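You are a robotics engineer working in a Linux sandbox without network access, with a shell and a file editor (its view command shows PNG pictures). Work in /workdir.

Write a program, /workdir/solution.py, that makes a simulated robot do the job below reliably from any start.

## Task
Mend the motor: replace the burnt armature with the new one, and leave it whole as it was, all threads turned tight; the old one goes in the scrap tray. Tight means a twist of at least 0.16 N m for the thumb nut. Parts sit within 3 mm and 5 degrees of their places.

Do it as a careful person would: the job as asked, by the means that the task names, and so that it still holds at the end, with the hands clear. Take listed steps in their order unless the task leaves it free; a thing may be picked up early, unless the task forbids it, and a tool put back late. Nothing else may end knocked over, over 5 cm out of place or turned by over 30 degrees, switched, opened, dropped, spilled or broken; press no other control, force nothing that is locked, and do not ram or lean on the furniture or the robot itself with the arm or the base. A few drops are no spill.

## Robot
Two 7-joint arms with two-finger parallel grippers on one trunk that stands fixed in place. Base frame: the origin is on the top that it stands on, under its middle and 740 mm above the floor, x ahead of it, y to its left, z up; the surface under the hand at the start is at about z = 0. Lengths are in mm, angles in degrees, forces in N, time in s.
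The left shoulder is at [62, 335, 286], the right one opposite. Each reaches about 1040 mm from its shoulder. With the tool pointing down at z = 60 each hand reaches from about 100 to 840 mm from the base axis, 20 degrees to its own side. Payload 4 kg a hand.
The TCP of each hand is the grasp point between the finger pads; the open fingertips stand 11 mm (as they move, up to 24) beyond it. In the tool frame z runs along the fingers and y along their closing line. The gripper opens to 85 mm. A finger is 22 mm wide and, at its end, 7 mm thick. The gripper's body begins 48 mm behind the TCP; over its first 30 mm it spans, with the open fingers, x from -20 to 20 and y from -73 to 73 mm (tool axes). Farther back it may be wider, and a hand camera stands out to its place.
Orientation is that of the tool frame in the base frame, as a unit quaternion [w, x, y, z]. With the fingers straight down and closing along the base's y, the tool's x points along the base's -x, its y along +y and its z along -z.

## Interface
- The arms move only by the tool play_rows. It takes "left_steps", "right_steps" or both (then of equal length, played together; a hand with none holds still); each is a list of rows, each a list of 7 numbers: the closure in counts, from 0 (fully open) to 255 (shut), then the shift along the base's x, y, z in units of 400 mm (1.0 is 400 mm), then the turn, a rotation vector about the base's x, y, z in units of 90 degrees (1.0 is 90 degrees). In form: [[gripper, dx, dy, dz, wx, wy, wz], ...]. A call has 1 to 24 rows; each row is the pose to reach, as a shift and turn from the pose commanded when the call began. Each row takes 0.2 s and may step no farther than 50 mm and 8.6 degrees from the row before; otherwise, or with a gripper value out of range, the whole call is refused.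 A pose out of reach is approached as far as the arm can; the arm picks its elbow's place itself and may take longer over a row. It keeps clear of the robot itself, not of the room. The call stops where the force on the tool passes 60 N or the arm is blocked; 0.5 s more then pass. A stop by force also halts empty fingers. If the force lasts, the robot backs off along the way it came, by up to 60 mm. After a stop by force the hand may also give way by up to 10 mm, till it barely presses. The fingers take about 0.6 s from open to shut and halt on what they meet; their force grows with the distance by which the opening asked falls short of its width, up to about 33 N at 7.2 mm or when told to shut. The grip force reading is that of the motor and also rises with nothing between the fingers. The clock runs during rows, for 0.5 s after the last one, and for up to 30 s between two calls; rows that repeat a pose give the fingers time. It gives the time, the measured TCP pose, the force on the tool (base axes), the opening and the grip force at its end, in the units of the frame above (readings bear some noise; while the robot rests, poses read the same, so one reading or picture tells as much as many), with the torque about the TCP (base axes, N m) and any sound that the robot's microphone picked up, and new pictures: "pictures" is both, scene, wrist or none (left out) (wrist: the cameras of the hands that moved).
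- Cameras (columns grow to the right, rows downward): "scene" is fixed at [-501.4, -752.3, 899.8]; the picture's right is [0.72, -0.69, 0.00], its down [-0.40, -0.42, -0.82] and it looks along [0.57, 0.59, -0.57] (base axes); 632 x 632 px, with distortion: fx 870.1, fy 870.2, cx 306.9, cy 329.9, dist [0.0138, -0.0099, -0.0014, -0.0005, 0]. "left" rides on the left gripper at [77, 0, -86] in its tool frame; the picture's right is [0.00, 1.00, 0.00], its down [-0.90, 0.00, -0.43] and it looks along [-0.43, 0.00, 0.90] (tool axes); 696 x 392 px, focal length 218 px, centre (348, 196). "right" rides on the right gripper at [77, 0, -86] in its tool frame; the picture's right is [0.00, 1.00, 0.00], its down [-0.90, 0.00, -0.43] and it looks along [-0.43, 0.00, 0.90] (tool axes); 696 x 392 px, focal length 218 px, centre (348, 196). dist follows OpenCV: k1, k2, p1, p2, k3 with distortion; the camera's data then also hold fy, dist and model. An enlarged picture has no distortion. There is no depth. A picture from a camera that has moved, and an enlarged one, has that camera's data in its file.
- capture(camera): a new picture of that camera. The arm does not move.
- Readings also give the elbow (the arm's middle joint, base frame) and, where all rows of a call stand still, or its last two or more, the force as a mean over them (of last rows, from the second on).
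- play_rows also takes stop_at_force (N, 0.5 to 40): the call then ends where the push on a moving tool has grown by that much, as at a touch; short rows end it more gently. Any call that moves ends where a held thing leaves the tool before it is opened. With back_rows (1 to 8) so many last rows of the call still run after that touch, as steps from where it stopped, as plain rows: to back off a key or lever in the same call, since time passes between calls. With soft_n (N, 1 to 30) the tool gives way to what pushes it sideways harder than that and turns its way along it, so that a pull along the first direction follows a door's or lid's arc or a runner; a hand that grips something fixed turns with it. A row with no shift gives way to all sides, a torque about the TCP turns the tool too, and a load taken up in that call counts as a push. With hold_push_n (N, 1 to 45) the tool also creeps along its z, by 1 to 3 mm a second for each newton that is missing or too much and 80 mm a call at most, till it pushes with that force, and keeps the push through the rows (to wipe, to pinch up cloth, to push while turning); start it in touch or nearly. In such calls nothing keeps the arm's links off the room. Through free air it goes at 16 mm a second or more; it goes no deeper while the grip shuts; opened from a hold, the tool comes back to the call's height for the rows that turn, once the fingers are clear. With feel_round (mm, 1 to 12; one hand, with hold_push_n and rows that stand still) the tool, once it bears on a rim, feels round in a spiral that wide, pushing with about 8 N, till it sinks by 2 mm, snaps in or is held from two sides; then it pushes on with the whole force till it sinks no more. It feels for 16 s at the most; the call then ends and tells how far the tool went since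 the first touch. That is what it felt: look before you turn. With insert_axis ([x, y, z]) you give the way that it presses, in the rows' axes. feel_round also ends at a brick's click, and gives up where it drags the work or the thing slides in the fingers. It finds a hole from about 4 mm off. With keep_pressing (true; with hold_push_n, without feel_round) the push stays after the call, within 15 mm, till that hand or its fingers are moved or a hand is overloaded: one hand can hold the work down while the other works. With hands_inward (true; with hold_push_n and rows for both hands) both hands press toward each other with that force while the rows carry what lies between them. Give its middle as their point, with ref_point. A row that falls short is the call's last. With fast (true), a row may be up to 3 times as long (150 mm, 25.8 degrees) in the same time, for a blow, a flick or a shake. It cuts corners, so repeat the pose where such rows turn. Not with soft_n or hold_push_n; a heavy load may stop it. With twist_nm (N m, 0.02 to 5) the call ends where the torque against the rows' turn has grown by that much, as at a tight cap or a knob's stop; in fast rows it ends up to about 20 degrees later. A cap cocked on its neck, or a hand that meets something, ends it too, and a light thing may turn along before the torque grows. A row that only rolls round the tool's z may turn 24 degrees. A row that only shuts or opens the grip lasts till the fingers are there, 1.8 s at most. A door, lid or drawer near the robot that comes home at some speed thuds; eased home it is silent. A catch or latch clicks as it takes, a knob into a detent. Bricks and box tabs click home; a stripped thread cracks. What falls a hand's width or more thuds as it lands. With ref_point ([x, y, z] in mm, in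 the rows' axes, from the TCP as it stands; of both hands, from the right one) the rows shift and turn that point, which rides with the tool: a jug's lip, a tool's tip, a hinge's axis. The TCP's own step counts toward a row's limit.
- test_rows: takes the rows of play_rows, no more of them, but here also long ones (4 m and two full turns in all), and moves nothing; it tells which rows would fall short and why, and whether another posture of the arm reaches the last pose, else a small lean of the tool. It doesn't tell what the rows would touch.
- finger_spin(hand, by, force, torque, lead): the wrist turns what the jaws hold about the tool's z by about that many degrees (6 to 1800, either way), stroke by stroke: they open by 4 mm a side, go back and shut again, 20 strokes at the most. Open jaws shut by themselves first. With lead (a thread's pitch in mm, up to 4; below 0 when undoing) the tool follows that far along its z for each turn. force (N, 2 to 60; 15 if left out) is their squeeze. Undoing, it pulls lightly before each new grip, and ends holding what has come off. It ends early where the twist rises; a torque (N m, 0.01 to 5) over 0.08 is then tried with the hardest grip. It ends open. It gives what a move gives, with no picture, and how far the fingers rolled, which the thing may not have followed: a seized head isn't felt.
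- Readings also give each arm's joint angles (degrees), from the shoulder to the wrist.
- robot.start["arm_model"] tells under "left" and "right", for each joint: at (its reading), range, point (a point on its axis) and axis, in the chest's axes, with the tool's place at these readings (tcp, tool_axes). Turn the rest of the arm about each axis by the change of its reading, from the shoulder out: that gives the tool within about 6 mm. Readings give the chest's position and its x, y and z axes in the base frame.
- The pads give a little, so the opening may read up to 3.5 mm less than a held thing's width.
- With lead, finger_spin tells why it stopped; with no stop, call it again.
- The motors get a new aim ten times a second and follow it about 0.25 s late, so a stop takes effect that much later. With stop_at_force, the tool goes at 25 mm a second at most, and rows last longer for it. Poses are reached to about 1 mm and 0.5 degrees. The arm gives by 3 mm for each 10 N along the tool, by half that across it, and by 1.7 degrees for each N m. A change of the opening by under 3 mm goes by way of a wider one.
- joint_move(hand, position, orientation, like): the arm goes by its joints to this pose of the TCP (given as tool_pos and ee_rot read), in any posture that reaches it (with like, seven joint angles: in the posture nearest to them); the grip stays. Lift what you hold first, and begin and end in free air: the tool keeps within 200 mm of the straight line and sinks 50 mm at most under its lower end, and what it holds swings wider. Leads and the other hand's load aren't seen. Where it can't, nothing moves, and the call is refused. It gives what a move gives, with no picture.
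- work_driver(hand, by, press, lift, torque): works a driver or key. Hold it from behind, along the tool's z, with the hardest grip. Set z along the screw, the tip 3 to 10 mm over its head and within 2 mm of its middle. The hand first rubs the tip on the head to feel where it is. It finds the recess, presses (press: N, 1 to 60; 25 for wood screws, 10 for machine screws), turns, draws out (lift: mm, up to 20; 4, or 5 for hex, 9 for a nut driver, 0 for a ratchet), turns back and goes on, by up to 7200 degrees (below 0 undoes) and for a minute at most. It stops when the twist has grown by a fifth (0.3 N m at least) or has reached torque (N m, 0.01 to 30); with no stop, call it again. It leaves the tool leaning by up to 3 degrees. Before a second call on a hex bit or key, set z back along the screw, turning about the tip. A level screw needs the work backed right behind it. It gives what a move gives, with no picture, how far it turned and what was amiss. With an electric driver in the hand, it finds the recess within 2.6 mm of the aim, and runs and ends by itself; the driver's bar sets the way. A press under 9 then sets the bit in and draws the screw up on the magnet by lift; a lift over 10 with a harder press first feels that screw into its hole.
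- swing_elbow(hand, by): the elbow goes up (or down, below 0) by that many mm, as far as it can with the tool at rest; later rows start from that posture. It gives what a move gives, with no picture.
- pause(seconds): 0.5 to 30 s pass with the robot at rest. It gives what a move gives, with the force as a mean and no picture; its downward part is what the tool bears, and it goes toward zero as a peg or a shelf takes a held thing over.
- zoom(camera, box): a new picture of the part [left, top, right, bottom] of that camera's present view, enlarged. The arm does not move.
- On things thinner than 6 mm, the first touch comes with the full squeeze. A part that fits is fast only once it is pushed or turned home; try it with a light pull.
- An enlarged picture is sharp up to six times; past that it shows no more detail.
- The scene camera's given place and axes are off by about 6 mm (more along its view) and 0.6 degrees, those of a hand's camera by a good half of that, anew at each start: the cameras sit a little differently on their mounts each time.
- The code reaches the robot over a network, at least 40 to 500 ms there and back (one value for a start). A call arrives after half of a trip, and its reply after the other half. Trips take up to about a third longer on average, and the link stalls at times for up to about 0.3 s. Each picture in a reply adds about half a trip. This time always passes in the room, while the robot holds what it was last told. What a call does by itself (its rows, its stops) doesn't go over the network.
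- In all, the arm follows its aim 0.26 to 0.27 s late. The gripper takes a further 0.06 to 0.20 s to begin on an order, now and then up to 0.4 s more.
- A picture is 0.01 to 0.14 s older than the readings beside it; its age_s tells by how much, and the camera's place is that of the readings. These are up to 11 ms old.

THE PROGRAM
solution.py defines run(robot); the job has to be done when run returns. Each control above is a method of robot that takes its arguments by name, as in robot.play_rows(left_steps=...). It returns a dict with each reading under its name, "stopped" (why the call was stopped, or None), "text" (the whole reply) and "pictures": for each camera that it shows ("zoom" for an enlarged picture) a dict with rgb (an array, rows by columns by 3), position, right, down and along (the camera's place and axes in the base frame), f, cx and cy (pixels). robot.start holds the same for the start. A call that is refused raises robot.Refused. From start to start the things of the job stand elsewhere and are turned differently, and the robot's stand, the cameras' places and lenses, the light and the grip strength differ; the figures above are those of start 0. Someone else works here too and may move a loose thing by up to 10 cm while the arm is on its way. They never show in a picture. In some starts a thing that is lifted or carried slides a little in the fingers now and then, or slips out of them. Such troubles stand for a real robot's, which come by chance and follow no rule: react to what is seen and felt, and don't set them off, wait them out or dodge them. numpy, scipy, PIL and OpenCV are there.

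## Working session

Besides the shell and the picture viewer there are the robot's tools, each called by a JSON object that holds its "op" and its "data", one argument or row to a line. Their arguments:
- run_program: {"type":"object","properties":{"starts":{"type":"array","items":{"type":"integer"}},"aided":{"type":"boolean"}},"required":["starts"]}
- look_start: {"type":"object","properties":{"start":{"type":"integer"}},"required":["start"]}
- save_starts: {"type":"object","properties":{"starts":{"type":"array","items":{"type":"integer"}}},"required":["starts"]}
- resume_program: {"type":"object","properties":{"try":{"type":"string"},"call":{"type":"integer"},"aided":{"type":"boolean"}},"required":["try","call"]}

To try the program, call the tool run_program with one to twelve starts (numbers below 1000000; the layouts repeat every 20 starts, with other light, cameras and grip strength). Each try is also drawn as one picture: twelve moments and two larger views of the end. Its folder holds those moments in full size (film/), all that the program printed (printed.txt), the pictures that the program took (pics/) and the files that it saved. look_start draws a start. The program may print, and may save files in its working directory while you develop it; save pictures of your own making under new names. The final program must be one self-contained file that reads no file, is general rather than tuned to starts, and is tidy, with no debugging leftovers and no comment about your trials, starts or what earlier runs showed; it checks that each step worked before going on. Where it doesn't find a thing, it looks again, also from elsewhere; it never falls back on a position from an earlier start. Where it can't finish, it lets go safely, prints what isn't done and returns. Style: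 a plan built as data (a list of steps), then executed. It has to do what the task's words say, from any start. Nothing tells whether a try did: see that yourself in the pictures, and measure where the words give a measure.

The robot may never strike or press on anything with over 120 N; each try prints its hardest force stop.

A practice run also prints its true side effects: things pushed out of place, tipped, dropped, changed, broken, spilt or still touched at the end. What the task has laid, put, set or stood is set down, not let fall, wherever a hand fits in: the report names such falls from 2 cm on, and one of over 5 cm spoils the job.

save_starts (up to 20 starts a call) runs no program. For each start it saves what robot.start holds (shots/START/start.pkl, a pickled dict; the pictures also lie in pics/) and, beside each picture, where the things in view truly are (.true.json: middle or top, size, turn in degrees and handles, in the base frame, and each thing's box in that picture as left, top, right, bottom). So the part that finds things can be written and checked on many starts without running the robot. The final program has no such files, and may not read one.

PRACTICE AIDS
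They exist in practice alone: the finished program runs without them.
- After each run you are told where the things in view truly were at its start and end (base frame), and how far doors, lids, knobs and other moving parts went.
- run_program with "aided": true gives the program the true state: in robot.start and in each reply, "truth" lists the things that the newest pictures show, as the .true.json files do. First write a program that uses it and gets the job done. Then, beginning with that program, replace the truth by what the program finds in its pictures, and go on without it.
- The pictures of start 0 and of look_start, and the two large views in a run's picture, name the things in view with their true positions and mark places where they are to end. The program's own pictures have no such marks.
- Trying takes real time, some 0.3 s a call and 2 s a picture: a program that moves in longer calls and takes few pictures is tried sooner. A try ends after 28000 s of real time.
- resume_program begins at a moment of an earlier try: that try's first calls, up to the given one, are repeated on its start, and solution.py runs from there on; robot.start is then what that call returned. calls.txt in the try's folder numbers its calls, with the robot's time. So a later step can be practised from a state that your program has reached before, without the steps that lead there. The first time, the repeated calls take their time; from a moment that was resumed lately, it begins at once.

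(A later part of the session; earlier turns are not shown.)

```bash
cd /workdir && cat dev/p2_vision.py
```

```text
# ---------------------------------------------------------------------------------------------
# Seeing. A pose is [x, y, z, yaw] of a thing's foot.
# ---------------------------------------------------------------------------------------------

MOUNT_STIFFNESS = np.array([0.4, 0.4, 0.4, 6, 6, 6])     # how far the given place of a camera is trusted


def pose_at(point, yaw=0.0):
    return np.array([point[X], point[Y], point[Z], yaw], float)


def placed(pose, points):
    return turned(pose[YAW]).apply(points) + pose[:3]


def circle(radius, z, x=0.0, y=0.0, count=32, arc=(0, 360)):
    """Edge points, each with its direction: rows of [x, y, z, dx, dy, dz]."""
    angles = np.linspace(*arc, 2 * count + 1)[1::2]
    return np.array([[*(radius * level(angle) + [x, y, z]), *level(angle + 90)] for angle in angles])


def segment(start, end, count):
    way = np.subtract(end, start) / np.linalg.norm(np.subtract(end, start))
    return np.array([[*point, *way] for point in np.linspace(start, end, count)])


def mirrored(edges, axis):
    flip = np.ones(6)
    flip[[axis, axis + 3]] = -1
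    return np.vstack([edges, edges * flip])


def shifted(edges, by):
    return edges + [*by, 0, 0, 0]


def grid(middle, reach, step, z):
    """Level points round middle, as an array of x by y by 3."""
    xs, ys = (middle[k] + step * np.arange(-int(reach[k] / step), int(reach[k] / step) + 1) for k in (X, Y))
    return np.stack(np.broadcast_arrays(xs[:, None], ys[None, :], float(z)), axis=2)


class View:
    """An enlarged picture of a hand's camera (these have no distortion), placed by the tool's reading."""

    def __init__(self, picture, arm):
        self.arm, self.tcp, self.tool_axes = arm, arm.pos, arm.turn.as_matrix()
        self.focal, self.middle = picture["f"], np.array([picture["cx"], picture["cy"]]) - 0.5
        self.rgb = cv2.GaussianBlur(picture["rgb"].astype(np.float32), (0, 0), 0.8)

    def project(self, points, mount=None):
        local = in_camera(points, self.tcp, self.tool_axes, self.arm.mount if mount is None else mount)
        return self.middle + self.focal * local[..., :2] / np.maximum(local[..., 2:], 1.0)

    def scale(self, point):
        """Pixels to a millimetre there."""
        return self.focal / max(in_camera(point, self.tcp, self.tool_axes, self.arm.mount)[Z], 1.0)

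    def colours(self, points, grain=0.0):
        """The colours at an array of points, averaged over about grain mm; nan outside the picture."""
        blur = 0.4 * grain * self.scale(points.reshape(-1, 3).mean(axis=0))
        return sample(cv2.GaussianBlur(self.rgb, (0, 0), min(blur, 8)) if blur > 0.5 else self.rgb,
                      self.project(points))

    def tints(self, points, grain):
        """How much redder, brighter and bluer the points look than most of the picture, which is the mat."""
        ratios = np.log((self.colours(points, grain) + 4) / (np.median(self.rgb[::4, ::4], axis=(0, 1)) + 4))
        red, green, blue = np.moveaxis(ratios, -1, 0)
        return red - green, green, blue - green

    def shows_mat(self, points):
        redder, brighter, bluer = self.tints(points, 3.0)
        return (redder < 0.17) & (redder + bluer < 0.14) & (bluer > -0.25) & (brighter < 0.5) & (brighter > -1.2)

    def edge_field(self, points, step):
        """On a level grid: how surely there is an edge, as a complex number with twice its bearing."""
        rgb = self.colours(points, step)
        along_x, along_y = (cv2.Sobel(rgb, cv2.CV_32F, k, 1 - k, scale=1 / 8) for k in (0, 1))
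        slope = along_x + 1j * along_y
        weight = 1 / ((np.abs(slope) ** 2).sum(axis=2) + (4 + 2 * step) ** 2)
        return (weight * (slope ** 2).sum(axis=2)).astype(np.complex64)

    def match_edges(self, pose, edges, reach):
        """For each edge point: the strongest edge within reach across it, its normal and its weight."""
        points, ways = placed(pose, edges[:, :3]), turned(pose[YAW]).apply(edges[:, 3:])
        pixels = self.project(points)
        along = self.project(points + 0.1 * ways) - pixels
        normals = along[:, ::-1] * [-1, 1] / np.linalg.norm(along, axis=1, keepdims=True)
        scale = self.scale(points.mean(axis=0))
        span = int(4 * max(reach * scale, 2.0)) + 3
        offsets = np.arange(-span, span + 1) / 4
        profiles = sample(self.rgb, pixels[:, None] + offsets[None, :, None] * normals[:, None])
        slopes = np.nan_to_num(np.linalg.norm(profiles[:, 6:] - profiles[:, :-6], axis=2)) / 1.5
        best = slopes.argmax(axis=1)
        inside = (best > 0) & (best < slopes.shape[1] - 1) & ~np.isnan(profiles).any(axis=(1, 2))
        weights = inside * np.clip((slopes.max(axis=1) - 2) / 8, 0, 1)
        return pixels + offsets[3 + best, None] * normals, normals / scale, weights

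    def misses(self, pose, edges, match, mount=None):
        """How far the edge points lie beside their matches, in mm."""
        targets, normals, _ = match
        return ((self.project(placed(pose, edges[:, :3]), mount) - targets) * normals).sum(axis=1)


def sample(image, pixels):
    return cv2.remap(image, pixels.astype(np.float32), None, cv2.INTER_LINEAR,
                     borderMode=cv2.BORDER_CONSTANT, borderValue=[np.nan] * 3)


def warm(view, points, step):
    """How surely the points show brass, copper or red."""
    return np.clip((view.tints(points, step)[0] - 0.1) / 0.2, 0, 1)


def unlike_mat(view, points, step):
    """How surely the points show something other than the mat."""
    return np.where(np.isnan(view.colours(points, step)[..., 0]), np.nan, ~view.shows_mat(points))


@dataclass
class Shape:
    """How a thing looks in its own frame: its edges, and spots that have a tint."""
    edges: np.ndarray
    spots: np.ndarray = None
    tint: Callable = warm


def search(views, shape, middle, reach, step, yaws=(0.0,), avoid=()):
    """The level pose within reach of middle where the shape shows best in the views, and its score (1 at most)."""
    edges, spots = shape.edges, np.empty((0, 6)) if shape.spots is None else shape.spots
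    margin = int(np.linalg.norm(np.vstack([edges, spots])[:, :2], axis=1).max() / step) + 2
    places = grid(middle, reach, step, middle[Z])
    rows, columns = places.shape[:2]

    def layer(field, z):
        """A field at this height, as a mean over the views that show each place."""
        wide = np.array([rows // 2 + margin + 0.5, columns // 2 + margin + 0.5]) * step
        values = np.array([field(view, grid(middle, wide, step, middle[Z] + z), step) for view in views])
        counts = np.maximum((~np.isnan(values)).sum(axis=0), min(len(views), 2))
        return np.nansum(values, axis=0) / counts.astype(np.float32)

    def mean_over(points, yaw, fields, factors):
        cells = np.rint(turned(yaw).apply(points[:, :3])[:, :2] / step).astype(int) + margin
        return sum((fields[z][i:i + rows, j:j + columns] * factor).real
                   for (i, j), z, factor in zip(cells, points[:, Z], factors)) / len(points)

    edge_layers = {z: layer(View.edge_field, z) for z in set(edges[:, Z])}
    tint_layers = {z: layer(shape.tint, z) for z in set(spots[:, Z])}
    best = (None, -np.inf)
    for yaw in yaws:
        ways = turned(yaw).apply(edges[:, 3:])
        score = mean_over(edges, yaw, edge_layers, ((ways[:, Y] + 1j * ways[:, X]) ** 2).astype(np.complex64))
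        if len(spots):
            score *= mean_over(spots, yaw, tint_layers, np.ones(len(spots), np.float32))
        for point in avoid:
            score[np.linalg.norm(places[..., :2] - point[:2], axis=2) < 15] = -1
        peak = np.unravel_index(score.argmax(), score.shape)
        if score[peak] > best[1]:
            best = (pose_at(places[peak], yaw), float(score[peak]))
    return best


def search_heights(views, shape, middle, reach, step, yaws):
    """The same for cameras that are not gauged yet, which misjudge heights."""
    return max((search(views, shape, middle[:3] + lift * UP, reach, step, yaws) for lift in (-10, -5, 0, 5, 10)),
               key=lambda found: found[1])


def refine(views, edges, pose, free, reaches=(1.0, 0.6)):
    """Fits the free parts of the pose to the edges. Returns it with the share of edge points that agree."""
    free = list(free)

    def with_values(values):
        trial = pose.copy()
        trial[free] = values
        return trial

    for reach in reaches:
        matches = [view.match_edges(pose, edges, reach) for view in views]
        start = pose[free]
        fit = least_squares(lambda values: np.concatenate(
            [view.misses(with_values(values), edges, match) * match[2] for view, match in zip(views, matches)]
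            + [0.02 * (values - start)]), start, loss="cauchy", f_scale=reach / 3)
        pose = with_values(fit.x)
    agree = [(np.abs(view.misses(pose, edges, match)) < reaches[-1] / 2) & (match[2] > 0.2)
             for view, match in zip(views, matches)]
    return pose, float(np.mean(agree))


def fit_mount(views, shape, pose):
    """Finds how a camera sits on its hand, and the level pose of a thing that all its views show.

    Returns the mount, the pose and the share of edge points that agree.
    """
    given, edges = views[0].arm.mount, shape.edges
    matches = []
    for view in views:
        seen, _ = search_heights([view], shape, pose, (16, 16), 0.7, pose[YAW] + np.arange(-6, 7, 2))
        seen, _ = refine([view], edges, seen, (X, Y, Z, YAW), (2.0, 1.2, 0.8))
        matches.append(view.match_edges(seen, edges, 0.6))
    weights = np.concatenate([match[2] for match in matches])

    def level_pose(values):
        return pose_at([values[6], values[7], pose[Z]], values[8])

    def misses(values):
        return np.concatenate([view.misses(level_pose(values), edges, match, values[:6])
                               for view, match in zip(views, matches)])

    values = least_squares(lambda trial: np.append(weights * misses(trial), MOUNT_STIFFNESS * (trial[:6] - given)),
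                           np.append(given, pose[[X, Y, YAW]])).x
    return values[:6], level_pose(values), float(np.mean((np.abs(misses(values)) < 0.6) & (weights > 0.2)))
```

```bash
cd /workdir && sed -n 1,420p dev/p3_job.py
```

```text
# ---------------------------------------------------------------------------------------------
# The things of the job
# ---------------------------------------------------------------------------------------------

STUD_OFFSET, STUD_TOP, MOTOR_TOP = 36.0, 143.0, 146.0
BRACKET_SEAT, NUT_SEAT, ARMATURE_SEAT = 122.0, 132.0, 16.0
NUT_LOOSE = 138.5       # the foot of a nut that rests on the start of the thread
THREAD_PITCH = 1.0
TIGHT = 0.25            # well over the 0.16 asked for
TRAY_HALF, TRAY_RIM, TRAY_FLOOR = np.array([85.0, 50.0]), 28.0, 4.0
SHAFT_RADIUS, CORE_RADIUS = 4.0, 17.5
CORE_END, PINCH = 22.0, 97.0    # from an armature's tip: where its core begins, and where the pads hold it

NUT_EDGES = np.vstack([circle(11.9, 14), circle(3.45, 14, count=20)])
BOSS_EDGES = np.vstack([circle(10.7, 14), circle(8.45, 14), circle(4.7, 14, count=20)])
BRACKET_EDGES = np.vstack([BOSS_EDGES, mirrored(circle(3.4, 10, STUD_OFFSET, count=20), X),
                           mirrored(segment((-45, 13, 10), (45, 13, 10), 20), Y),
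                           mirrored(segment((48, -10, 10), (48, 10, 10), 8), X)])
ARMATURE_EDGES = np.vstack([circle(11.3, 103.7, count=40), circle(3.95, 117, count=20)])
LYING_EDGES = shifted(mirrored(np.vstack(      # under the pinch, with x toward the tip
    [segment((-start, radius, 0), (-end, radius, 0), count)
     for start, end, radius, count in ((2, 10, 3.95, 4), (32, 68, 17, 10), (87, 102, 11.3, 7), (107, 116, 3.95, 5))]
    + [segment((-along, 0.7, radius - 0.2), (-along, 3.5, radius - 0.2), 3)
       for along, radius in ((30, 17), (69.5, 17), (103.7, 11.3))]), Y), (PINCH, 0, CORE_RADIUS))

MOTOR = Shape(np.vstack([mirrored(shifted(NUT_EDGES, (STUD_OFFSET, 0, NUT_SEAT)), X),
                         shifted(BOSS_EDGES, (0, 0, BRACKET_SEAT)),
                         mirrored(segment((-22, 13, NUT_SEAT), (22, 13, NUT_SEAT), 12), Y)]))
TRAY = Shape(np.vstack([mirrored(segment((-70, 49, TRAY_RIM), (70, 49, TRAY_RIM), 28), Y),
                        mirrored(segment((84, -35, TRAY_RIM), (84, 35, TRAY_RIM), 20), X)]),
             mirrored(mirrored(segment((10, 35, 15), (70, 35, 15), 5), X), Y))


@dataclass(eq=False)
class Kind:
    """A sort of part, in one way of resting."""
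    edges: np.ndarray
    spots: np.ndarray       # points on it that show its tint
    period: float           # it looks the same after this turn; 0 if it is round
    height: float
    radius: float
    grip_z: float           # the TCP's height over its foot
    width: float            # between the pads
    entry: float = 0.0      # the height of its foot where it begins to enter its seat
    push: float = 0.0       # what it takes to seat it
    leeway: float = 0.9     # how far to either side of its edges they are looked for

    @property
    def free(self):
        """What there is to measure of its pose."""
        return (X, Y, YAW) if self.period else (X, Y)

    def look(self, arm, pose, reach):
        low, high = self.edges[:, :3].min(axis=0), self.edges[:, :3].max(axis=0)
        return arm.look(placed(pose, (low + high) / 2), (high - low).max() / 2 + reach + 6)

    def measure(self, view, pose, reach):
        """Its pose in the view, if it is within reach of the given one; else None."""
        yaws = pose[YAW] + (np.arange(-9, 9.1, 1.5) if self.period else np.zeros(1))
        pose, _ = search([view], Shape(self.edges), pose, (reach, reach), 0.5, yaws)
        pose, agree = refine([view], self.edges, pose, self.free, (1.3 * self.leeway, self.leeway))
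        return pose if agree > 0.55 else None


NUT = Kind(NUT_EDGES, circle(8, 14, count=8), period=0, height=14, radius=12, grip_z=28, width=23.6,
           entry=STUD_TOP, push=4)
BRACKET = Kind(BRACKET_EDGES, mirrored(segment((15, 0, 10), (28, 0, 10), 4), X), period=180, height=14, radius=50,
               grip_z=25, width=26, entry=STUD_TOP, push=6)
ARMATURE = Kind(ARMATURE_EDGES, np.vstack([circle(8, 103.7, count=8), circle(13, 78, count=8)]), period=0,
                height=118, radius=18, grip_z=112, width=22.7, entry=95, push=10)
LYING = Kind(LYING_EDGES, segment((-4, 0, 29), (24, 0, 29), 8), period=360, height=29, radius=50, grip_z=32.5,
             width=22.7, leeway=1.8)


@dataclass(eq=False)
class Part:
    name: str
    kinds: tuple                # the ways in which it may rest, the proper one first
    tint: Callable
    kind: Kind = None
    home: np.ndarray = None     # its pose in the whole motor
    pose: np.ndarray = None     # where it was last seen or put
    lost: bool = False
    holder: Arm = None
    in_hand: float = 0.0        # its yaw from the holder's heading
    below: float = 0.0          # its foot under the holder's TCP

    def __post_init__(self):
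        self.kind = self.kinds[0]

    @property
    def on_bench(self):
        return not self.holder and not self.lost and self.pose is not None and self.pose[Z] <= TRAY_FLOOR

    @property
    def top(self):
        return self.pose[:3] + self.kind.height * UP

    @property
    def carry_z(self):
        return MOTOR_TOP + 16 + self.kind.grip_z


def pinch_point(tip, heading, tilt):
    """Where an armature is pinched while it lies over by tilt, away from heading, having stood upright on tip.

    It rocks first on the rim of its shaft, then on the rim of its core.
    """
    sin, cos = np.sin(np.radians(tilt)), np.cos(np.radians(tilt))
    rims = [(PINCH, SHAFT_RADIUS, SHAFT_RADIUS),
            (PINCH - CORE_END, CORE_RADIUS, SHAFT_RADIUS + np.hypot(CORE_END, CORE_RADIUS - SHAFT_RADIUS))]
    height, back = max((along * cos + radius * sin, pivot + along * sin - radius * cos)
                       for along, radius, pivot in rims)
    return tip - back * level(heading) + height * UP


def tipping_point(tip, heading, lean, tilt):
    """The TCP for that, with the tool leaning toward heading."""
    return pinch_point(tip, heading, tilt) - tool_turn(heading, lean).apply([0, 0, ARMATURE.grip_z - PINCH])


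# ---------------------------------------------------------------------------------------------
# Room for the hand
# ---------------------------------------------------------------------------------------------

BENCH_MIDDLE, BENCH_REACH, CELL = np.array([250.0, 0.0, 0.0]), (220.0, 420.0), 5.0


def column(point, radius, top):
    """Points on the outside of an upright cylinder."""
    return np.vstack([circle(radius, z, point[X], point[Y], count=12)[:, :3] for z in np.arange(top, 0, -15)])


def crowding(obstacles, point, turn, kind):
    """How much the obstacle points crowd the hand, open round a part, in this pose; 0 if they are all well clear."""
    local = turn.inv().apply(obstacles[np.linalg.norm(obstacles - point, axis=1) < 330] - point)
    pad = kind.width / 2 + 8
    boxes = [(-kind.radius, kind.radius, pad + 10, 24), (-20, 20, pad + 20, 6), (-20, 20, pad + 34, -8),
             (-40, 40, 73, -40), (0, 100, 35, -62)]     # in the tool's axes: x from and to, y either way, z up to
    distance = np.min([np.linalg.norm(np.maximum(0, [np.maximum(back - local[:, X], local[:, X] - front),
                                                     np.abs(local[:, Y]) - half, local[:, Z] - end]), axis=0)
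                       for back, front, half, end in boxes], axis=0)
    return float((np.maximum(0, 1 - distance / 20) ** 3).sum())


class Bench:
    """What stands where, as last seen."""

    def __init__(self):
        self.cells = grid(BENCH_MIDDLE, BENCH_REACH, CELL, 0.0)
        self.heights = np.zeros(self.cells.shape[:2])
        self.motor = self.tray = None
        self.nuts = [Part("first nut", (NUT,), warm), Part("second nut", (NUT,), warm)]
        self.bracket = Part("end bracket", (BRACKET,), unlike_mat)
        self.burnt = Part("burnt armature", (ARMATURE, LYING), unlike_mat)
        self.new = Part("new armature", (ARMATURE, LYING), warm)
        self.parts = [*self.nuts, self.bracket, self.burnt, self.new]

    def set_motor(self, pose):
        self.motor = pose
        seats = [(self.nuts[0], -STUD_OFFSET, NUT_SEAT), (self.nuts[1], STUD_OFFSET, NUT_SEAT),
                 (self.bracket, 0, BRACKET_SEAT), (self.burnt, 0, ARMATURE_SEAT), (self.new, 0, ARMATURE_SEAT)]
        for part, along, z in seats:
            part.home = pose_at(placed(pose, [along, 0, z]), pose[YAW])
            if part is not self.new:
                part.pose = part.home

    def held_by(self, arm):
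        return next((part for part in self.parts if part.holder is arm), None)

    def loose(self, but=None):
        return [part for part in self.parts if part.on_bench and part is not but]

    def within(self, point, radius):
        return np.linalg.norm(self.cells[..., :2] - point[:2], axis=2) < radius

    def in_tray(self, points, margin=0.0):
        local = (points[..., :3] - self.tray[:3]) @ turned(self.tray[YAW]).as_matrix()
        return (np.abs(local[..., :2]) < TRAY_HALF + margin).all(axis=-1)

    def carve(self, views):
        """Heights from several views: nothing stands where any of them sees through to the mat."""
        self.heights[:] = 0
        standing = np.ones(self.heights.shape, bool)
        for z in range(0, 260, 20):
            standing &= ~np.any([view.shows_mat(self.cells + z * UP) for view in views], axis=0)
            self.heights += 20 * standing
        self.heights[self.within(self.motor, 62)] = 40
        self.heights[self.in_tray(self.cells, 8)] = 1

    def obstacles(self, target):
        """Points on everything that the hand must miss when it goes for the target part."""
        heights = np.where(self.within(target.pose, target.kind.radius + 14), 0, self.heights)[::2, ::2]
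        points = [self.cells[::2, ::2][heights >= z] + z * UP for z in range(20, 261, 20)]
        points += [column((0, 0), 55, 400), column(self.motor, 30, 96), placed(self.tray, TRAY.edges[:, :3])]
        points += [column(nut.home, 10, STUD_TOP) for nut in self.nuts]
        points += [column(part.pose, CORE_RADIUS, part.top[Z]) if part.kind is ARMATURE
                   else placed(part.pose, part.kind.edges[::4, :3]) for part in self.loose(target)]
        return np.vstack(points)

    def free_spot(self, arm, part):
        """Bare mat near the motor, with room for the part and the hand. The best is kept for the bracket."""
        taken, tall = self.heights > 0, (self.heights > 90) | self.within(self.motor, 45)
        for other in self.loose():
            taken |= self.within(other.pose, other.kind.radius)
            if other.kind is ARMATURE:
                tall |= self.within(other.pose, 25)
        if part.kind is NUT and not self.bracket.on_bench:
            taken |= self.within(self.free_spot(arm, self.bracket), BRACKET.radius)
        room = np.minimum(distance_transform_edt(~taken) * CELL - part.kind.radius,
                          (distance_transform_edt(~tall) * CELL - 45) / 2)
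        merit = np.minimum(room, 30) - 0.04 * np.linalg.norm(self.cells - self.motor[:3], axis=2)
        reach = np.linalg.norm(self.cells[..., :2] - arm.shoulder[:2], axis=2)
        central = (self.cells[..., X] >= 175) & (self.cells[..., X] <= 360) & (np.abs(self.cells[..., Y]) <= 310)
        merit[(reach < 290) | (reach > 600) | ~central] = -np.inf
        return self.cells[np.unravel_index(merit.argmax(), merit.shape)]


# ---------------------------------------------------------------------------------------------
# The job
# ---------------------------------------------------------------------------------------------

STROKE = 120.0          # a stroke on a nut runs from this far on one side of the wrist's middle to the other
STROKE_LEAD = 2 * STROKE / 360 * THREAD_PITCH
NUT_OPENING = NUT.width + 11
LIGHT_GRIP = ARMATURE.width - 3.5       # lets an armature swivel between the pads
HOVER = MOTOR_TOP + 44                  # a TCP height at which empty fingers clear the motor
LOOKOUT = 300.0                         # one at which they clear everything
OUTLOOKS = [((310, -250), (253, -50), (253, 150)), ((230, 190), (320, 30), (330, -140), (340, -330)),
            ((200, -100), (170, 40), (150, 200))]
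ATTEMPTS = 6


class Job:
    def __init__(self, robot):
        self.link = Link(robot)
        self.right, self.left = Arm(self.link, "right"), Arm(self.link, "left")
        self.bench = Bench()

    def use(self, arm):
        """Clears the other arm away."""
        (self.left if arm is self.right else self.right).park()
        return arm

    # Finding things

    def outlooks(self):
        """Sets of pictures of the whole bench, each from other places than the one before."""
        arm = self.use(self.right)
        if not self.bench.held_by(arm):
            arm.park()
        for places in OUTLOOKS:
            views = []
            for place in places:
                arm.travel(at_height(place, 340), 0.0)
                views.append(arm.look(at_height(place, 0), 225))
            yield views

    def find_motor(self):
        for views in self.outlooks():
            pose, score = search_heights(views, MOTOR, BENCH_MIDDLE, BENCH_REACH, 2.0, np.arange(0, 180, 4))
            if score > 0.45:
                self.bench.set_motor(pose_at(at_height(pose, 0), pose[YAW]))
                return
        raise Setback("the motor is not to be seen")

    def gauge(self, arm):
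        """Measures the motor, and with it how this arm's camera sits."""
        motor, views = self.bench.motor, []
        self.use(arm).rise(LOOKOUT)
        for roll, z, back in ((-125, 310, 100), (-90, 185, 0), (-35, 210, 60), (30, 185, 0), (100, 300, 90)):
            heading = arm.azimuth(motor) + roll
            arm.travel(at_height(motor[:3] - back * level(heading), z), heading)
            views.append(arm.look(at_height(motor, MOTOR_TOP - 6), 56))
        mount, pose, agree = fit_mount(views, MOTOR, motor)
        if agree < 0.7:
            raise Setback("the pictures of the motor don't agree")
        arm.mount = mount
        self.bench.set_motor(pose)

    def surveys(self):
        """The sets of pictures that show the tray; with each, the tray and what else stands about are mapped."""
        for views in self.outlooks():
            tray, score = search(views, TRAY, BENCH_MIDDLE, BENCH_REACH, 2.0, np.arange(0, 180, 2))
            if score > 0.4:
                self.bench.tray = tray
                self.bench.carve(views)
                yield views

    def survey(self):
        if next(self.surveys(), None) is None:
            raise Setback("the tray is not to be seen")

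    def guesses(self, part):
        """How and where a part may rest: as it last did, or as the pictures of the bench suggest."""
        last_yaw = 0.0
        if part.pose is not None:
            last_yaw = part.pose[YAW]
            yield part.kind, part.pose
        for views in self.surveys():
            for kind in part.kinds:
                avoid = [other.pose for other in self.bench.loose(part) if other.kind is kind]
                yaws = last_yaw + np.arange(-kind.period / 2, kind.period / 2 + 1, 3)
                for _ in range(2):
                    pose, score = search(views, Shape(kind.edges, kind.spots, part.tint), BENCH_MIDDLE, BENCH_REACH,
                                         1.5, yaws, avoid)
                    if score < 0.2:
                        break
                    avoid.append(pose)
                    yield kind, pose_at(at_height(pose, TRAY_FLOOR * self.bench.in_tray(pose)), pose[YAW])

    def find(self, part):
        """Tries one guess after another with a look from above."""
        arm = self.use(self.right)
        for kind, pose in self.guesses(part):
            arm.rise(LOOKOUT, 40)
            arm.travel(arm.toward(pose, 300, 520, LOOKOUT), arm.azimuth(pose))
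            pose = kind.measure(kind.look(arm, pose, 12), pose, 12)
            if pose is not None:
                part.kind, part.pose, part.lost = kind, pose, False
                return
        raise Setback(f"the {part.name} is not to be seen")

    def sight(self, arm, part, reach):
        """Measures a part that has to be within reach of where it is thought to be."""
        pose = part.kind.measure(part.kind.look(arm, part.pose, reach), part.pose, reach)
        if pose is None:
            part.lost = True
            raise Setback(f"the {part.name} is not where it was")
        part.pose = pose

    def sight_in_hand(self, part):
        """The pose of a held part, which may have slid down between the pads."""
        arm, kind = part.holder, part.kind
        gripped = pose_at(arm.pos - part.below * UP, arm.heading + part.in_hand)
        view = kind.look(arm, gripped, 10)
        pose, _ = search([view], Shape(kind.edges), gripped, (10, 10), 0.5, [gripped[YAW]])
        slid, _ = refine([view], kind.edges, pose, (*kind.free, Z), (2.0, 1.2, 0.9))
        pose = kind.measure(view, slid if slid[Z] < gripped[Z] - 2 else gripped, 8)
        if pose is None:
            raise Setback(f"the {part.name} does not sit in the fingers as it should")
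        part.below = arm.pos[Z] - pose[Z]
        return pose

    def check_seat(self, arm, part):
        """Looks whether a part sits where it was put."""
        put = part.pose
        self.sight(arm, part, 5)
        if apart(part.pose, put) > 2.5:
            raise Setback(f"the {part.name} does not sit as it should")

    def check_tray(self, arm):
        tray = self.bench.tray
        _, score = search([arm.look(tray[:3], 110)], TRAY, tray, (6, 6), 1.5, tray[YAW] + np.arange(-4, 5, 2))
        if score < 0.25:
            arm.rise(self.bench.burnt.carry_z)
            self.survey()
            raise Setback("the tray is not where it was")

    # Taking and putting

    def grips(self, arm, part, foot, headings):
        """(cost, heading) for each heading at which the arm can work on a part there; room for the hand is cheap."""
        obstacles, point = self.bench.obstacles(part), foot[:3] + part.kind.grip_z * UP
        return [(crowding(obstacles, point, tool_turn(heading), part.kind) + abs(arm.roll(point, heading)) / 400,
                 heading) for heading in headings
                if arm.reaches(point, heading) and arm.reaches(at_height(point, part.carry_z), heading)]

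    def approach(self, part):
        """Brings the better placed hand over a part. What is in the motor is gripped across the studs' line."""
        any_way = part.on_bench and not part.kind.period
        headings = np.arange(0, 360, 15) if any_way else part.pose[YAW] + np.array([0, 180])
        choices = []
        for arm in (self.right, self.left):
            for cost, heading in self.grips(arm, part, part.pose, headings):
                if part.kind is BRACKET:
                    cost += 2 * (abs(arm.roll(part.home, heading + part.home[YAW] - part.pose[YAW])) > ROLL_RANGE)
                if arm is self.left:
                    cost += 1000 if part is self.bench.burnt and part.kind is ARMATURE else 1
                choices.append((cost, heading, arm))
        if not choices:
            raise Setback(f"the {part.name} is out of reach")
        _, heading, arm = min(choices, key=lambda choice: choice[0])
        self.use(arm).rise(HOVER)
        arm.opening = part.kind.width + 16
        arm.travel(at_height(part.pose, HOVER), heading)
        return arm

    def reach_round(self, part):
        """Brings open fingers down round a part, looking as they go. Returns their arm."""
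        arm, kind = self.approach(part), part.kind
        self.sight(arm, part, 12)
        twist = wrap(part.pose[YAW] - arm.heading, 180) if kind.period else 0.0
        arm.go(part.top + 32 * UP, turn=turned(twist) * arm.aim_turn)
        arm.align(part.pose[:3], 1.5)
        self.sight(arm, part, 4)
        if arm.feel(part.pose[Z] + kind.grip_z, 6.0, 4.0):
            raise Setback(f"the hand met something at the {part.name}")
        self.sight(arm, part, 4)
        arm.align(part.pose[:3])
        arm.grip(kind.width + 4)
        return arm

    def stand_up(self, part):
        """Pinches a fallen armature lightly and raises it on its tip."""
        arm, heading = self.reach_round(part), part.pose[YAW]
        tip = at_height(part.pose[:3] - pinch_point(np.zeros(3), heading, 90), part.pose[Z])
        arm.grip(LIGHT_GRIP)
        part.lost = True
        arm.play([(arm.opening, tipping_point(tip, heading, 0, tilt), arm.aim_turn)
                  for tilt in np.linspace(90, 0, 37)[1:]], stop_at_force=10.0)
        arm.grip(ARMATURE.width + 12)
        arm.rise(HOVER, 10)
        part.kind, part.pose, part.lost = ARMATURE, pose_at(tip), False

    def take(self, part):
        """Grips a part where it rests, and lifts it. Returns the arm that holds it."""
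        if part.holder:
```

```bash
cd /workdir && sed -n 420,720p dev/p3_job.py
```

```text
        if part.holder:
            return part.holder
        if part.kind is LYING:
            self.stand_up(part)
        arm = self.reach_round(part)
        arm.grip(0)
        if abs(arm.gap - part.kind.width) > 3:
            raise Setback(f"the fingers closed to {arm.gap:.0f} mm on the {part.name}")
        if not self.lift(arm, part, 15.0):
            raise Setback(f"the {part.name} sticks in the motor")
        return arm

    def lift(self, arm, part, pull):
        """Lifts the part that the fingers have shut on, unless the motor holds it with more than pull."""
        start, in_motor = arm.aim, not part.on_bench
        part.holder, part.in_hand, part.below = arm, wrap(part.pose[YAW] - arm.heading), arm.pos[Z] - part.pose[Z]
        if in_motor and arm.feel(part.kind.entry + part.below + 6, pull, pull / 4):
            part.holder = None
            arm.go(start, 2)
            return False
        arm.rise(part.carry_z)
        self.check_hold(part)
        return True

    def check_hold(self, part):
        if part.holder.gap < part.kind.width - 5:
            raise Setback(f"the {part.name} has slipped out of the fingers")

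    def carry(self, part, point, heading, lean=0.0):
        part.holder.travel(point, heading, lean)
        self.check_hold(part)

    def let_go(self, part, pose):
        part.holder.grip(part.kind.width + 12)
        part.holder, part.pose = None, pose

    def lay_aside(self, part):
        """Sets a part down on bare mat."""
        if part.on_bench:
            return
        arm = self.take(part)
        for _ in range(5):
            spot = self.bench.free_spot(arm, part)
            _, heading = min(self.grips(arm, part, spot, arm.azimuth(spot) + np.arange(-90, 91, 15)))
            self.carry(part, at_height(spot - 50 * level(heading), part.carry_z), heading)
            if arm.look(spot, 100).shows_mat(grid(spot, (30, 30), 3, 0)).mean() > 0.95:
                break
            self.bench.heights[self.bench.within(spot, 45)] = 120
        else:
            raise Setback("no bare place was found")
        self.carry(part, at_height(spot, part.carry_z), heading)
        arm.go(at_height(spot, part.below + 20))
        self.check_hold(part)
        if not arm.feel(part.below - 8, 3.0) or arm.pos[Z] > part.below + 16:
            raise Setback(f"the {part.name} did not come to rest on the mat")
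        self.let_go(part, pose_at(at_height(arm.pos, 0), arm.heading + part.in_hand))
        arm.rise(HOVER)

    def seat(self, part):
        """Puts a part into its place in the motor; a nut comes to rest on the start of its thread."""
        if part.holder:
            self.lay_aside(part)
        arm = self.take(part)
        kind = part.kind
        goal = pose_at(at_height(part.home, NUT_LOOSE if kind is NUT else part.home[Z]), part.home[YAW])
        heading = arm.azimuth(goal) if kind is NUT else goal[YAW] - (part.in_hand if kind.period else 0)
        if abs(arm.roll(goal, heading)) > (ROLL_RANGE if kind.period else 90):
            heading += 180
        self.carry(part, at_height(goal, part.carry_z), heading)
        held, part.pose = self.sight_in_hand(part), goal
        twist = turned(wrap(goal[YAW] - held[YAW], kind.period) if kind.period else 0)
        point = goal[:3] - twist.apply(held[:3] - arm.pos)
        arm.go(at_height(point, arm.aim[Z]), turn=twist * arm.aim_turn)
        arm.align(point, 1.5)
        if not arm.feel(kind.entry + part.below + 4, 4.0, 4.0):
            arm.align(point)
            arm.feel(point[Z] - 5, kind.push, 1.5 if kind is NUT else 3.0)
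        if arm.pos[Z] > point[Z] + 2.5:
            arm.play([(arm.opening, arm.aim, arm.aim_turn)] * 2, hold_push_n=8.0, feel_round=4.0)
        self.check_hold(part)
        if arm.pos[Z] > point[Z] + 2.5:
            raise Setback(f"the {part.name} did not go down to its seat")
        self.let_go(part, goal)
        arm.rise(HOVER, 10)
        self.check_seat(arm, part)

    # The nuts

    def come_to_nut(self, nut, roll):
        """Brings the open fingers round a nut that is on its stud."""
        arm = self.use(self.right)
        arm.rise(HOVER)
        arm.opening = NUT_OPENING
        arm.travel(at_height(nut.home, HOVER), arm.azimuth(nut.home) + roll)
        self.sight(arm, nut, 5)
        arm.align(nut.home[:3], 1.5)
        if arm.feel(nut.pose[Z] + NUT.grip_z, 6.0, 4.0):
            raise Setback(f"the fingers met something at the {nut.name}")
        arm.align(nut.home[:3])
        return arm

    def regrip(self, arm, nut, roll):
        """Opens the fingers, turns the wrist to roll and grips the nut anew."""
        rows = [(NUT_OPENING, arm.aim, arm.aim_turn), *arm.rolling(NUT_OPENING, roll)]
        if arm.play([*rows, (0, *rows[-1][1:])]) or abs(arm.gap - NUT.width) > 3:
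            raise Setback(f"the fingers did not get hold of the {nut.name}")

    def unscrew(self, nut):
        """Turns a nut off its thread, and lifts it off the stud."""
        if nut.holder or nut.on_bench:
            return
        arm = self.come_to_nut(nut, -STROKE)
        for _ in range(15):
            self.regrip(arm, nut, -STROKE)
            rise = min(STROKE_LEAD, NUT_LOOSE - nut.pose[Z])
            if arm.play(arm.rolling(0, STROKE, rise)):
                raise Setback(f"the {nut.name} would not turn")
            nut.pose = pose_at(at_height(nut.home, nut.pose[Z] + rise))
            if nut.pose[Z] > NUT_LOOSE - 1 and self.lift(arm, nut, 6.0):
                return
        raise Setback(f"the {nut.name} did not come off")

    def run_down(self, nut):
        """Turns a nut down its stud till it bears on the bracket."""
        arm = self.come_to_nut(nut, STROKE)
        for _ in range(14):
            self.regrip(arm, nut, STROKE)
            sink = min(STROKE_LEAD, nut.pose[Z] - NUT_SEAT)
            if arm.play(arm.rolling(0, -STROKE, -sink), twist_nm=0.15):
                nut.pose = nut.home
                return arm
            nut.pose = pose_at(at_height(nut.home, nut.pose[Z] - sink))
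        raise Setback(f"the {nut.name} did not run down")

    def tighten(self, nut):
        """Runs a nut down and turns it on in small steps, reading the twist after each."""
        if nut.holder or nut.on_bench:
            self.seat(nut)
        arm = self.run_down(nut)
        arm.grip(NUT_OPENING)
        arm.align(nut.home[:3], 0.8)
        self.regrip(arm, nut, 60)
        twists = [0.0]
        while np.mean(twists[-2:]) < TIGHT and (len(twists) < 12 or np.mean(twists[-6:]) < 0.19):
            if arm.roll(arm.aim, arm.heading) < -STROKE:
                raise Setback(f"the {nut.name} did not get tight")
            arm.play([(0, arm.aim, turned(-4) * arm.aim_turn)])
            twists.append(arm.read("torque")[Z])
        arm.grip(NUT_OPENING)
        arm.rise(HOVER)
        self.check_seat(arm, nut)

    # The burnt armature

    def way_into_tray(self, arm, lean):
        """Which way the burnt armature is to point when it lies, and where its tip is to stand."""
        bench, choices = self.bench, []
        obstacles = bench.obstacles(bench.burnt)
        for swing in (0, 180, -12, 12, 168, 192):
            for aside in (0, -8, 8):
                heading = bench.tray[YAW] + swing
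                tip = placed(bench.tray, [0, aside, TRAY_FLOOR]) + 62 * level(heading)
                points = [tipping_point(tip, heading, lean, tilt) for tilt in (lean, 55, 88)]
                if all(arm.reaches(point, heading, lean)
                       for point in (*points, at_height(points[0], bench.burnt.carry_z))):
                    cost = sum(crowding(obstacles, point, tool_turn(heading, lean), ARMATURE) for point in points)
                    cost += abs(aside) / 20 + abs(wrap(swing, 180)) / 25 + abs(arm.roll(points[0], heading)) / 200
                    choices.append((cost, heading, tip))
        if not choices:
            raise Setback("the tray is out of reach")
        return min(choices, key=lambda choice: choice[0])[1:]

    def lay_in_tray(self, part):
        """Stands an armature's tip on the floor of the tray, and lets it lie over in a light grip."""
        arm, lean = self.take(part), 22.0
        heading, tip = self.way_into_tray(arm, lean)
        start = tipping_point(tip, heading, lean, lean)
        self.carry(part, at_height(start, part.carry_z), heading, lean)
        for lift in (55, 18):
            self.check_tray(arm)
            arm.go(start + lift * UP)
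        self.check_hold(part)
        self.check_tray(arm)
        if not arm.feel(start[Z] - 10, 2.5, 2.0):
            raise Setback("the floor of the tray was not felt")
        slid = max(arm.pos[Z] - start[Z] - 1, 0)
        arm.grip(LIGHT_GRIP)
        arm.play([(arm.opening, tipping_point(tip, heading, lean, tilt) + slid * UP, arm.aim_turn)
                  for tilt in np.linspace(lean, 86, 24)], stop_at_force=8.0)
        self.let_go(part, pose_at(at_height(pinch_point(tip, heading, 90), TRAY_FLOOR), heading))
        part.kind = LYING
        arm.go(arm.aim - arm.aim_turn.apply([0, 0, 50]), 10)
        arm.rise(220)
        arm.travel(arm.toward(arm.aim, 260, 520, 260), heading)

    def scrap(self, part):
        """Lays an armature in the tray, and looks whether it lies there."""
        def lies_in_tray():
            return part.kind is LYING and self.bench.in_tray(placed(part.pose, LYING.edges[:, :3])).all()

        if not lies_in_tray():
            self.lay_in_tray(part)
            self.find(part)
        if not lies_in_tray():
            raise Setback(f"the {part.name} does not lie in the tray")

    # The whole

    def back_off(self):
        """Fingers that carry nothing open, and the hands rise clear."""
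        for arm in (self.right, self.left):
            part = self.bench.held_by(arm)
            if part and arm.gap < part.kind.width - 5:
                part.holder, part.lost = None, True
            if part and part.holder:
                arm.rise(part.carry_z, 10)
                continue
            if arm.opening < NUT_OPENING:
                arm.grip(NUT_OPENING)
            arm.rise(HOVER, 10)

    def recover(self):
        self.back_off()
        for part in self.bench.parts:
            if part.lost:
                self.find(part)

    def clear(self):
        """Sets down what is still held, and takes the hands away."""
        self.back_off()
        for part in self.bench.parts:
            if part.holder:
                self.lay_aside(part)
        for arm in (self.right, self.left):
            arm.park()

    def plan(self):
        bench = self.bench
        first, second = bench.nuts
        return [
            ("find the motor", self.find_motor),
            ("gauge the left camera", self.gauge, self.left),
            ("gauge the right camera", self.gauge, self.right),
            ("find the new armature", self.find, bench.new),
            ("unscrew the first nut", self.unscrew, first),
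            ("lay the first nut aside", self.lay_aside, first),
            ("unscrew the second nut", self.unscrew, second),
            ("lay the second nut aside", self.lay_aside, second),
            ("lay the end bracket aside", self.lay_aside, bench.bracket),
            ("look at the new armature again", self.find, bench.new),
            ("look over the bench", self.survey),
            ("put the burnt armature in the tray", self.scrap, bench.burnt),
            ("put the new armature in", self.seat, bench.new),
            ("put the end bracket on", self.seat, bench.bracket),
            ("set the first nut on its stud", self.seat, first),
            ("tighten the first nut", self.tighten, first),
            ("set the second nut on its stud", self.seat, second),
            ("tighten the second nut", self.tighten, second),
            ("take the hands away", self.clear),
        ]


def carry_out(robot, name, action, mend):
    """Tries a step till it works, mending in between. Tells whether it did."""
    for attempt in range(ATTEMPTS):
        try:
            if attempt:
                mend()
            action()
            return True
        except (Setback, robot.Refused) as trouble:
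            print(f"{name}: {trouble}")
    return False


def run(robot):
    job = Job(robot)
    plan = job.plan()
    for number, (name, step, *arguments) in enumerate(plan):
        if not carry_out(robot, name, partial(step, *arguments), job.recover):
            carry_out(robot, "let go safely", job.clear, job.back_off)
            print("Not done:", "; ".join(entry[0] for entry in plan[number:]))
            return
    print("The motor is mended.")
```

```bash
cd /workdir && cat dev/hook.py; echo ------; cat dev/t_drop.py; echo ------; cat dev/t_stand.py; echo -----; cat dev/show.sh; echo ----; ls runs
```

```text
# ---- dev hook ----
import pickle as _pk, sys as _sys, functools as _ft
_LOG = open("log.txt", "w"); _ST = {"n": 0, "t": 0, "views": [], "truth": {}}
def _log(*a):
    print("%4d %6.1f" % (_ST["n"], _ST["t"]), *a, file=_LOG, flush=True)
def _r(a, k=1): return np.round(np.asarray(a, float), k).tolist()
_call0 = Link.call
_NAMES = ("thumb nut", "end bracket", "burnt armature", "new armature", "scrap tray")
def _call(self, control, **k):
    r = _call0(self, control, **k); _ST["n"] += 1; _ST["t"] = r.get("time", _ST["t"])
    side = k.get("hand") or k.get("camera") or ("left" if "left_steps" in k else "right")
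    if control != "zoom":
        g = lambda n: r.get(f"{side}_{n}")
        ex = [l[:170] for l in r["text"].split("\n") if l and not l.startswith(("left_", "right_", "chest", "time", "stopped")) and "allow a turn" not in l]
        _log("   ", control[:5], side[0], len(k.get(side + "_steps", [])), {a: b for a, b in k.items() if a in ("stop_at_force", "twist_nm", "feel_round", "hold_push_n")} or "", g("tool_pos"), "F", g("contact_force"), "T", g("torque"), "gap", g("finger_gap"), g("gripper_force"), "J", _r(g("joint angles"), 0), (r["stopped"] or "")[:90], ex or "")
    for t in r.get("truth", []) or []:
        if t["name"] in _NAMES and "centre" in t:
            _log("        T", t["name"], t["centre"], t["yaw"], t["tilt"])
    return r
Link.call = _call
_view0 = View.__init__
def _view(self, picture, arm):
    _view0(self, picture, arm)
    _ST["views"].append((_ST["n"], arm.side, arm.pos, arm.turn.as_quat(), arm.mount.copy())); _pk.dump(_ST["views"], open("views.pkl", "wb"))
    _log("    view", len(_ST["views"]) - 1)
View.__init__ = _view
def _wrapf(name):
    f = globals()[name]
    def g(*a, **k):
        r = f(*a, **k)
        if _sys._getframe(1).f_code.co_name not in ("<genexpr>", "fit_mount"): _log("   >", name, [_r(x, 2) for x in r if x is not None])
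        return r
    globals()[name] = g
for _n in ("search", "search_heights", "refine", "fit_mount"): _wrapf(_n)
def _wrapm(name):
    f = getattr(Job, name)
    @_ft.wraps(f)
    def g(self, *a, **k):
        _log("==", name, [getattr(x, "name", getattr(x, "side", "")) for x in a])
        try: return f(self, *a, **k)
        except Exception as e:
            _log("!!", name, repr(e)); raise
    setattr(Job, name, g)
for _n, _f in list(vars(Job).items()):
    if callable(_f) and not isinstance(_f, staticmethod) and _n not in ("__init__", "use", "outlooks", "surveys", "guesses", "plan", "grips", "check_hold", "regrip"): _wrapm(_n)
------

def run(robot):
    job = Job(robot); b = job.bench
    job.find_motor(); job.gauge(job.left); job.gauge(job.right); job.find(b.new)
    def tr():
        job.link.call("pause", seconds=1.5)
        r = job.link.call("capture", camera="scene")
        return [(t["centre"], t["yaw"], t["tilt"]) for t in r["truth"] if t["name"] == "new armature"]
    for k in range(3):
        if not carry_out(robot, "take", partial(job.take, b.new), job.recover): return
        arm = b.new.holder
        print("held", tr(), arm.pos)
        if k == 2: break
        spot = b.free_spot(arm, b.bracket)
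        job.carry(b.new, at_height(spot + [0, -40, 0], b.new.carry_z - 60 * k), arm.azimuth(spot))
        arm.play([(20 if i < 2 else 40, arm.aim + [0, 12 * i, 0], arm.aim_turn) for i in range(1, 6)])
        b.new.holder, b.new.lost = None, True
        print("dropped", tr())
        try: job.recover()
        except Setback as e: print(e); return
        print("found", b.new.kind is LYING, b.new.pose)
------

def run(robot):
    st = _pk.load(open("/workdir/shots/2/start.pkl", "rb")) if False else None
    class R:
        Refused = robot.Refused
        def __getattr__(s, n): return getattr(robot, n)
    r = R(); r.start = dict(robot.start)
    link = Link(r); arm = Arm.__new__(Arm); arm.link, arm.side, arm.sign = link, "left", -1
    arm.opening = 26.7; arm.aim, arm.aim_turn = arm.pos, arm.turn
    def tr(tag):
        rep = link.call("capture", camera="scene")
        print(tag, [(t["centre"], t["yaw"], t["tilt"]) for t in rep["truth"] if t["name"] == "new armature"], arm.pos, arm.force, arm.gap, arm.read("gripper_force"))
    pose = pose_at((383.5, 21.8, 0), -122.9); heading = pose[YAW]
    tip = at_height(pose[:3] - pinch_point(np.zeros(3), heading, 90), 0); print(tip)
    arm.grip(LIGHT_GRIP); tr("firm")
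    g = arm.gap; arm.grip(g + 3); arm.grip(g - 1.2); tr("light")
    for a, b in ((90, 70), (70, 50), (50, 30), (30, 15), (15, 0)):
        arm.play([(arm.opening, tipping_point(tip, heading, 0, tilt) - 1.0 * UP, arm.aim_turn) for tilt in np.linspace(a, b, 7)[1:]]); tr(b)
    arm.grip(ARMATURE.width + 12); tr("open")
    arm.rise(HOVER, 10); tr("up")
-----
#!/bin/bash
# show.sh run from to [truth-name-regex]
awk -v a=$2 -v b=$3 '$1>=a && $1<=b' /workdir/runs/$1/log.txt | awk -v k="${4:-XXXX}" '!/ T (scrap|new|burnt|end|thumb)/ || $0 ~ (" T (" k ")")' | grep -vE "view [0-9]|> search \[|== (sight|carry|let_go) " | sed -E 's/\{.(stop_at_force|twist_nm).: ([0-9.]+)\}/\2/; s/\.0([],])/\1/g; s/ +/ /g; s/play_ //' | cut -c1-${W:-210}
----
002_start1
003_start1
004_start1
005_start1
006_start1
007_start1
008_start1
009_start1
010_start1
011_start1
012_start1
013_start1
014_start20
014_start21
014_start22
014_start23
014_start24
014_start25
014_start26
014_start27
014_start28
014_start29
014_start30
014_start31
015_start32
015_start33
015_start34
015_start35
015_start36
015_start37
015_start38
015_start46
016_start32
016_start33
017_start40
017_start41
017_start42
017_start43
017_start44
017_start45
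017_start47
017_start48
017_start49
017_start50
017_start51
017_start54
018_start1
019_start42
020_start42
021_start42
```

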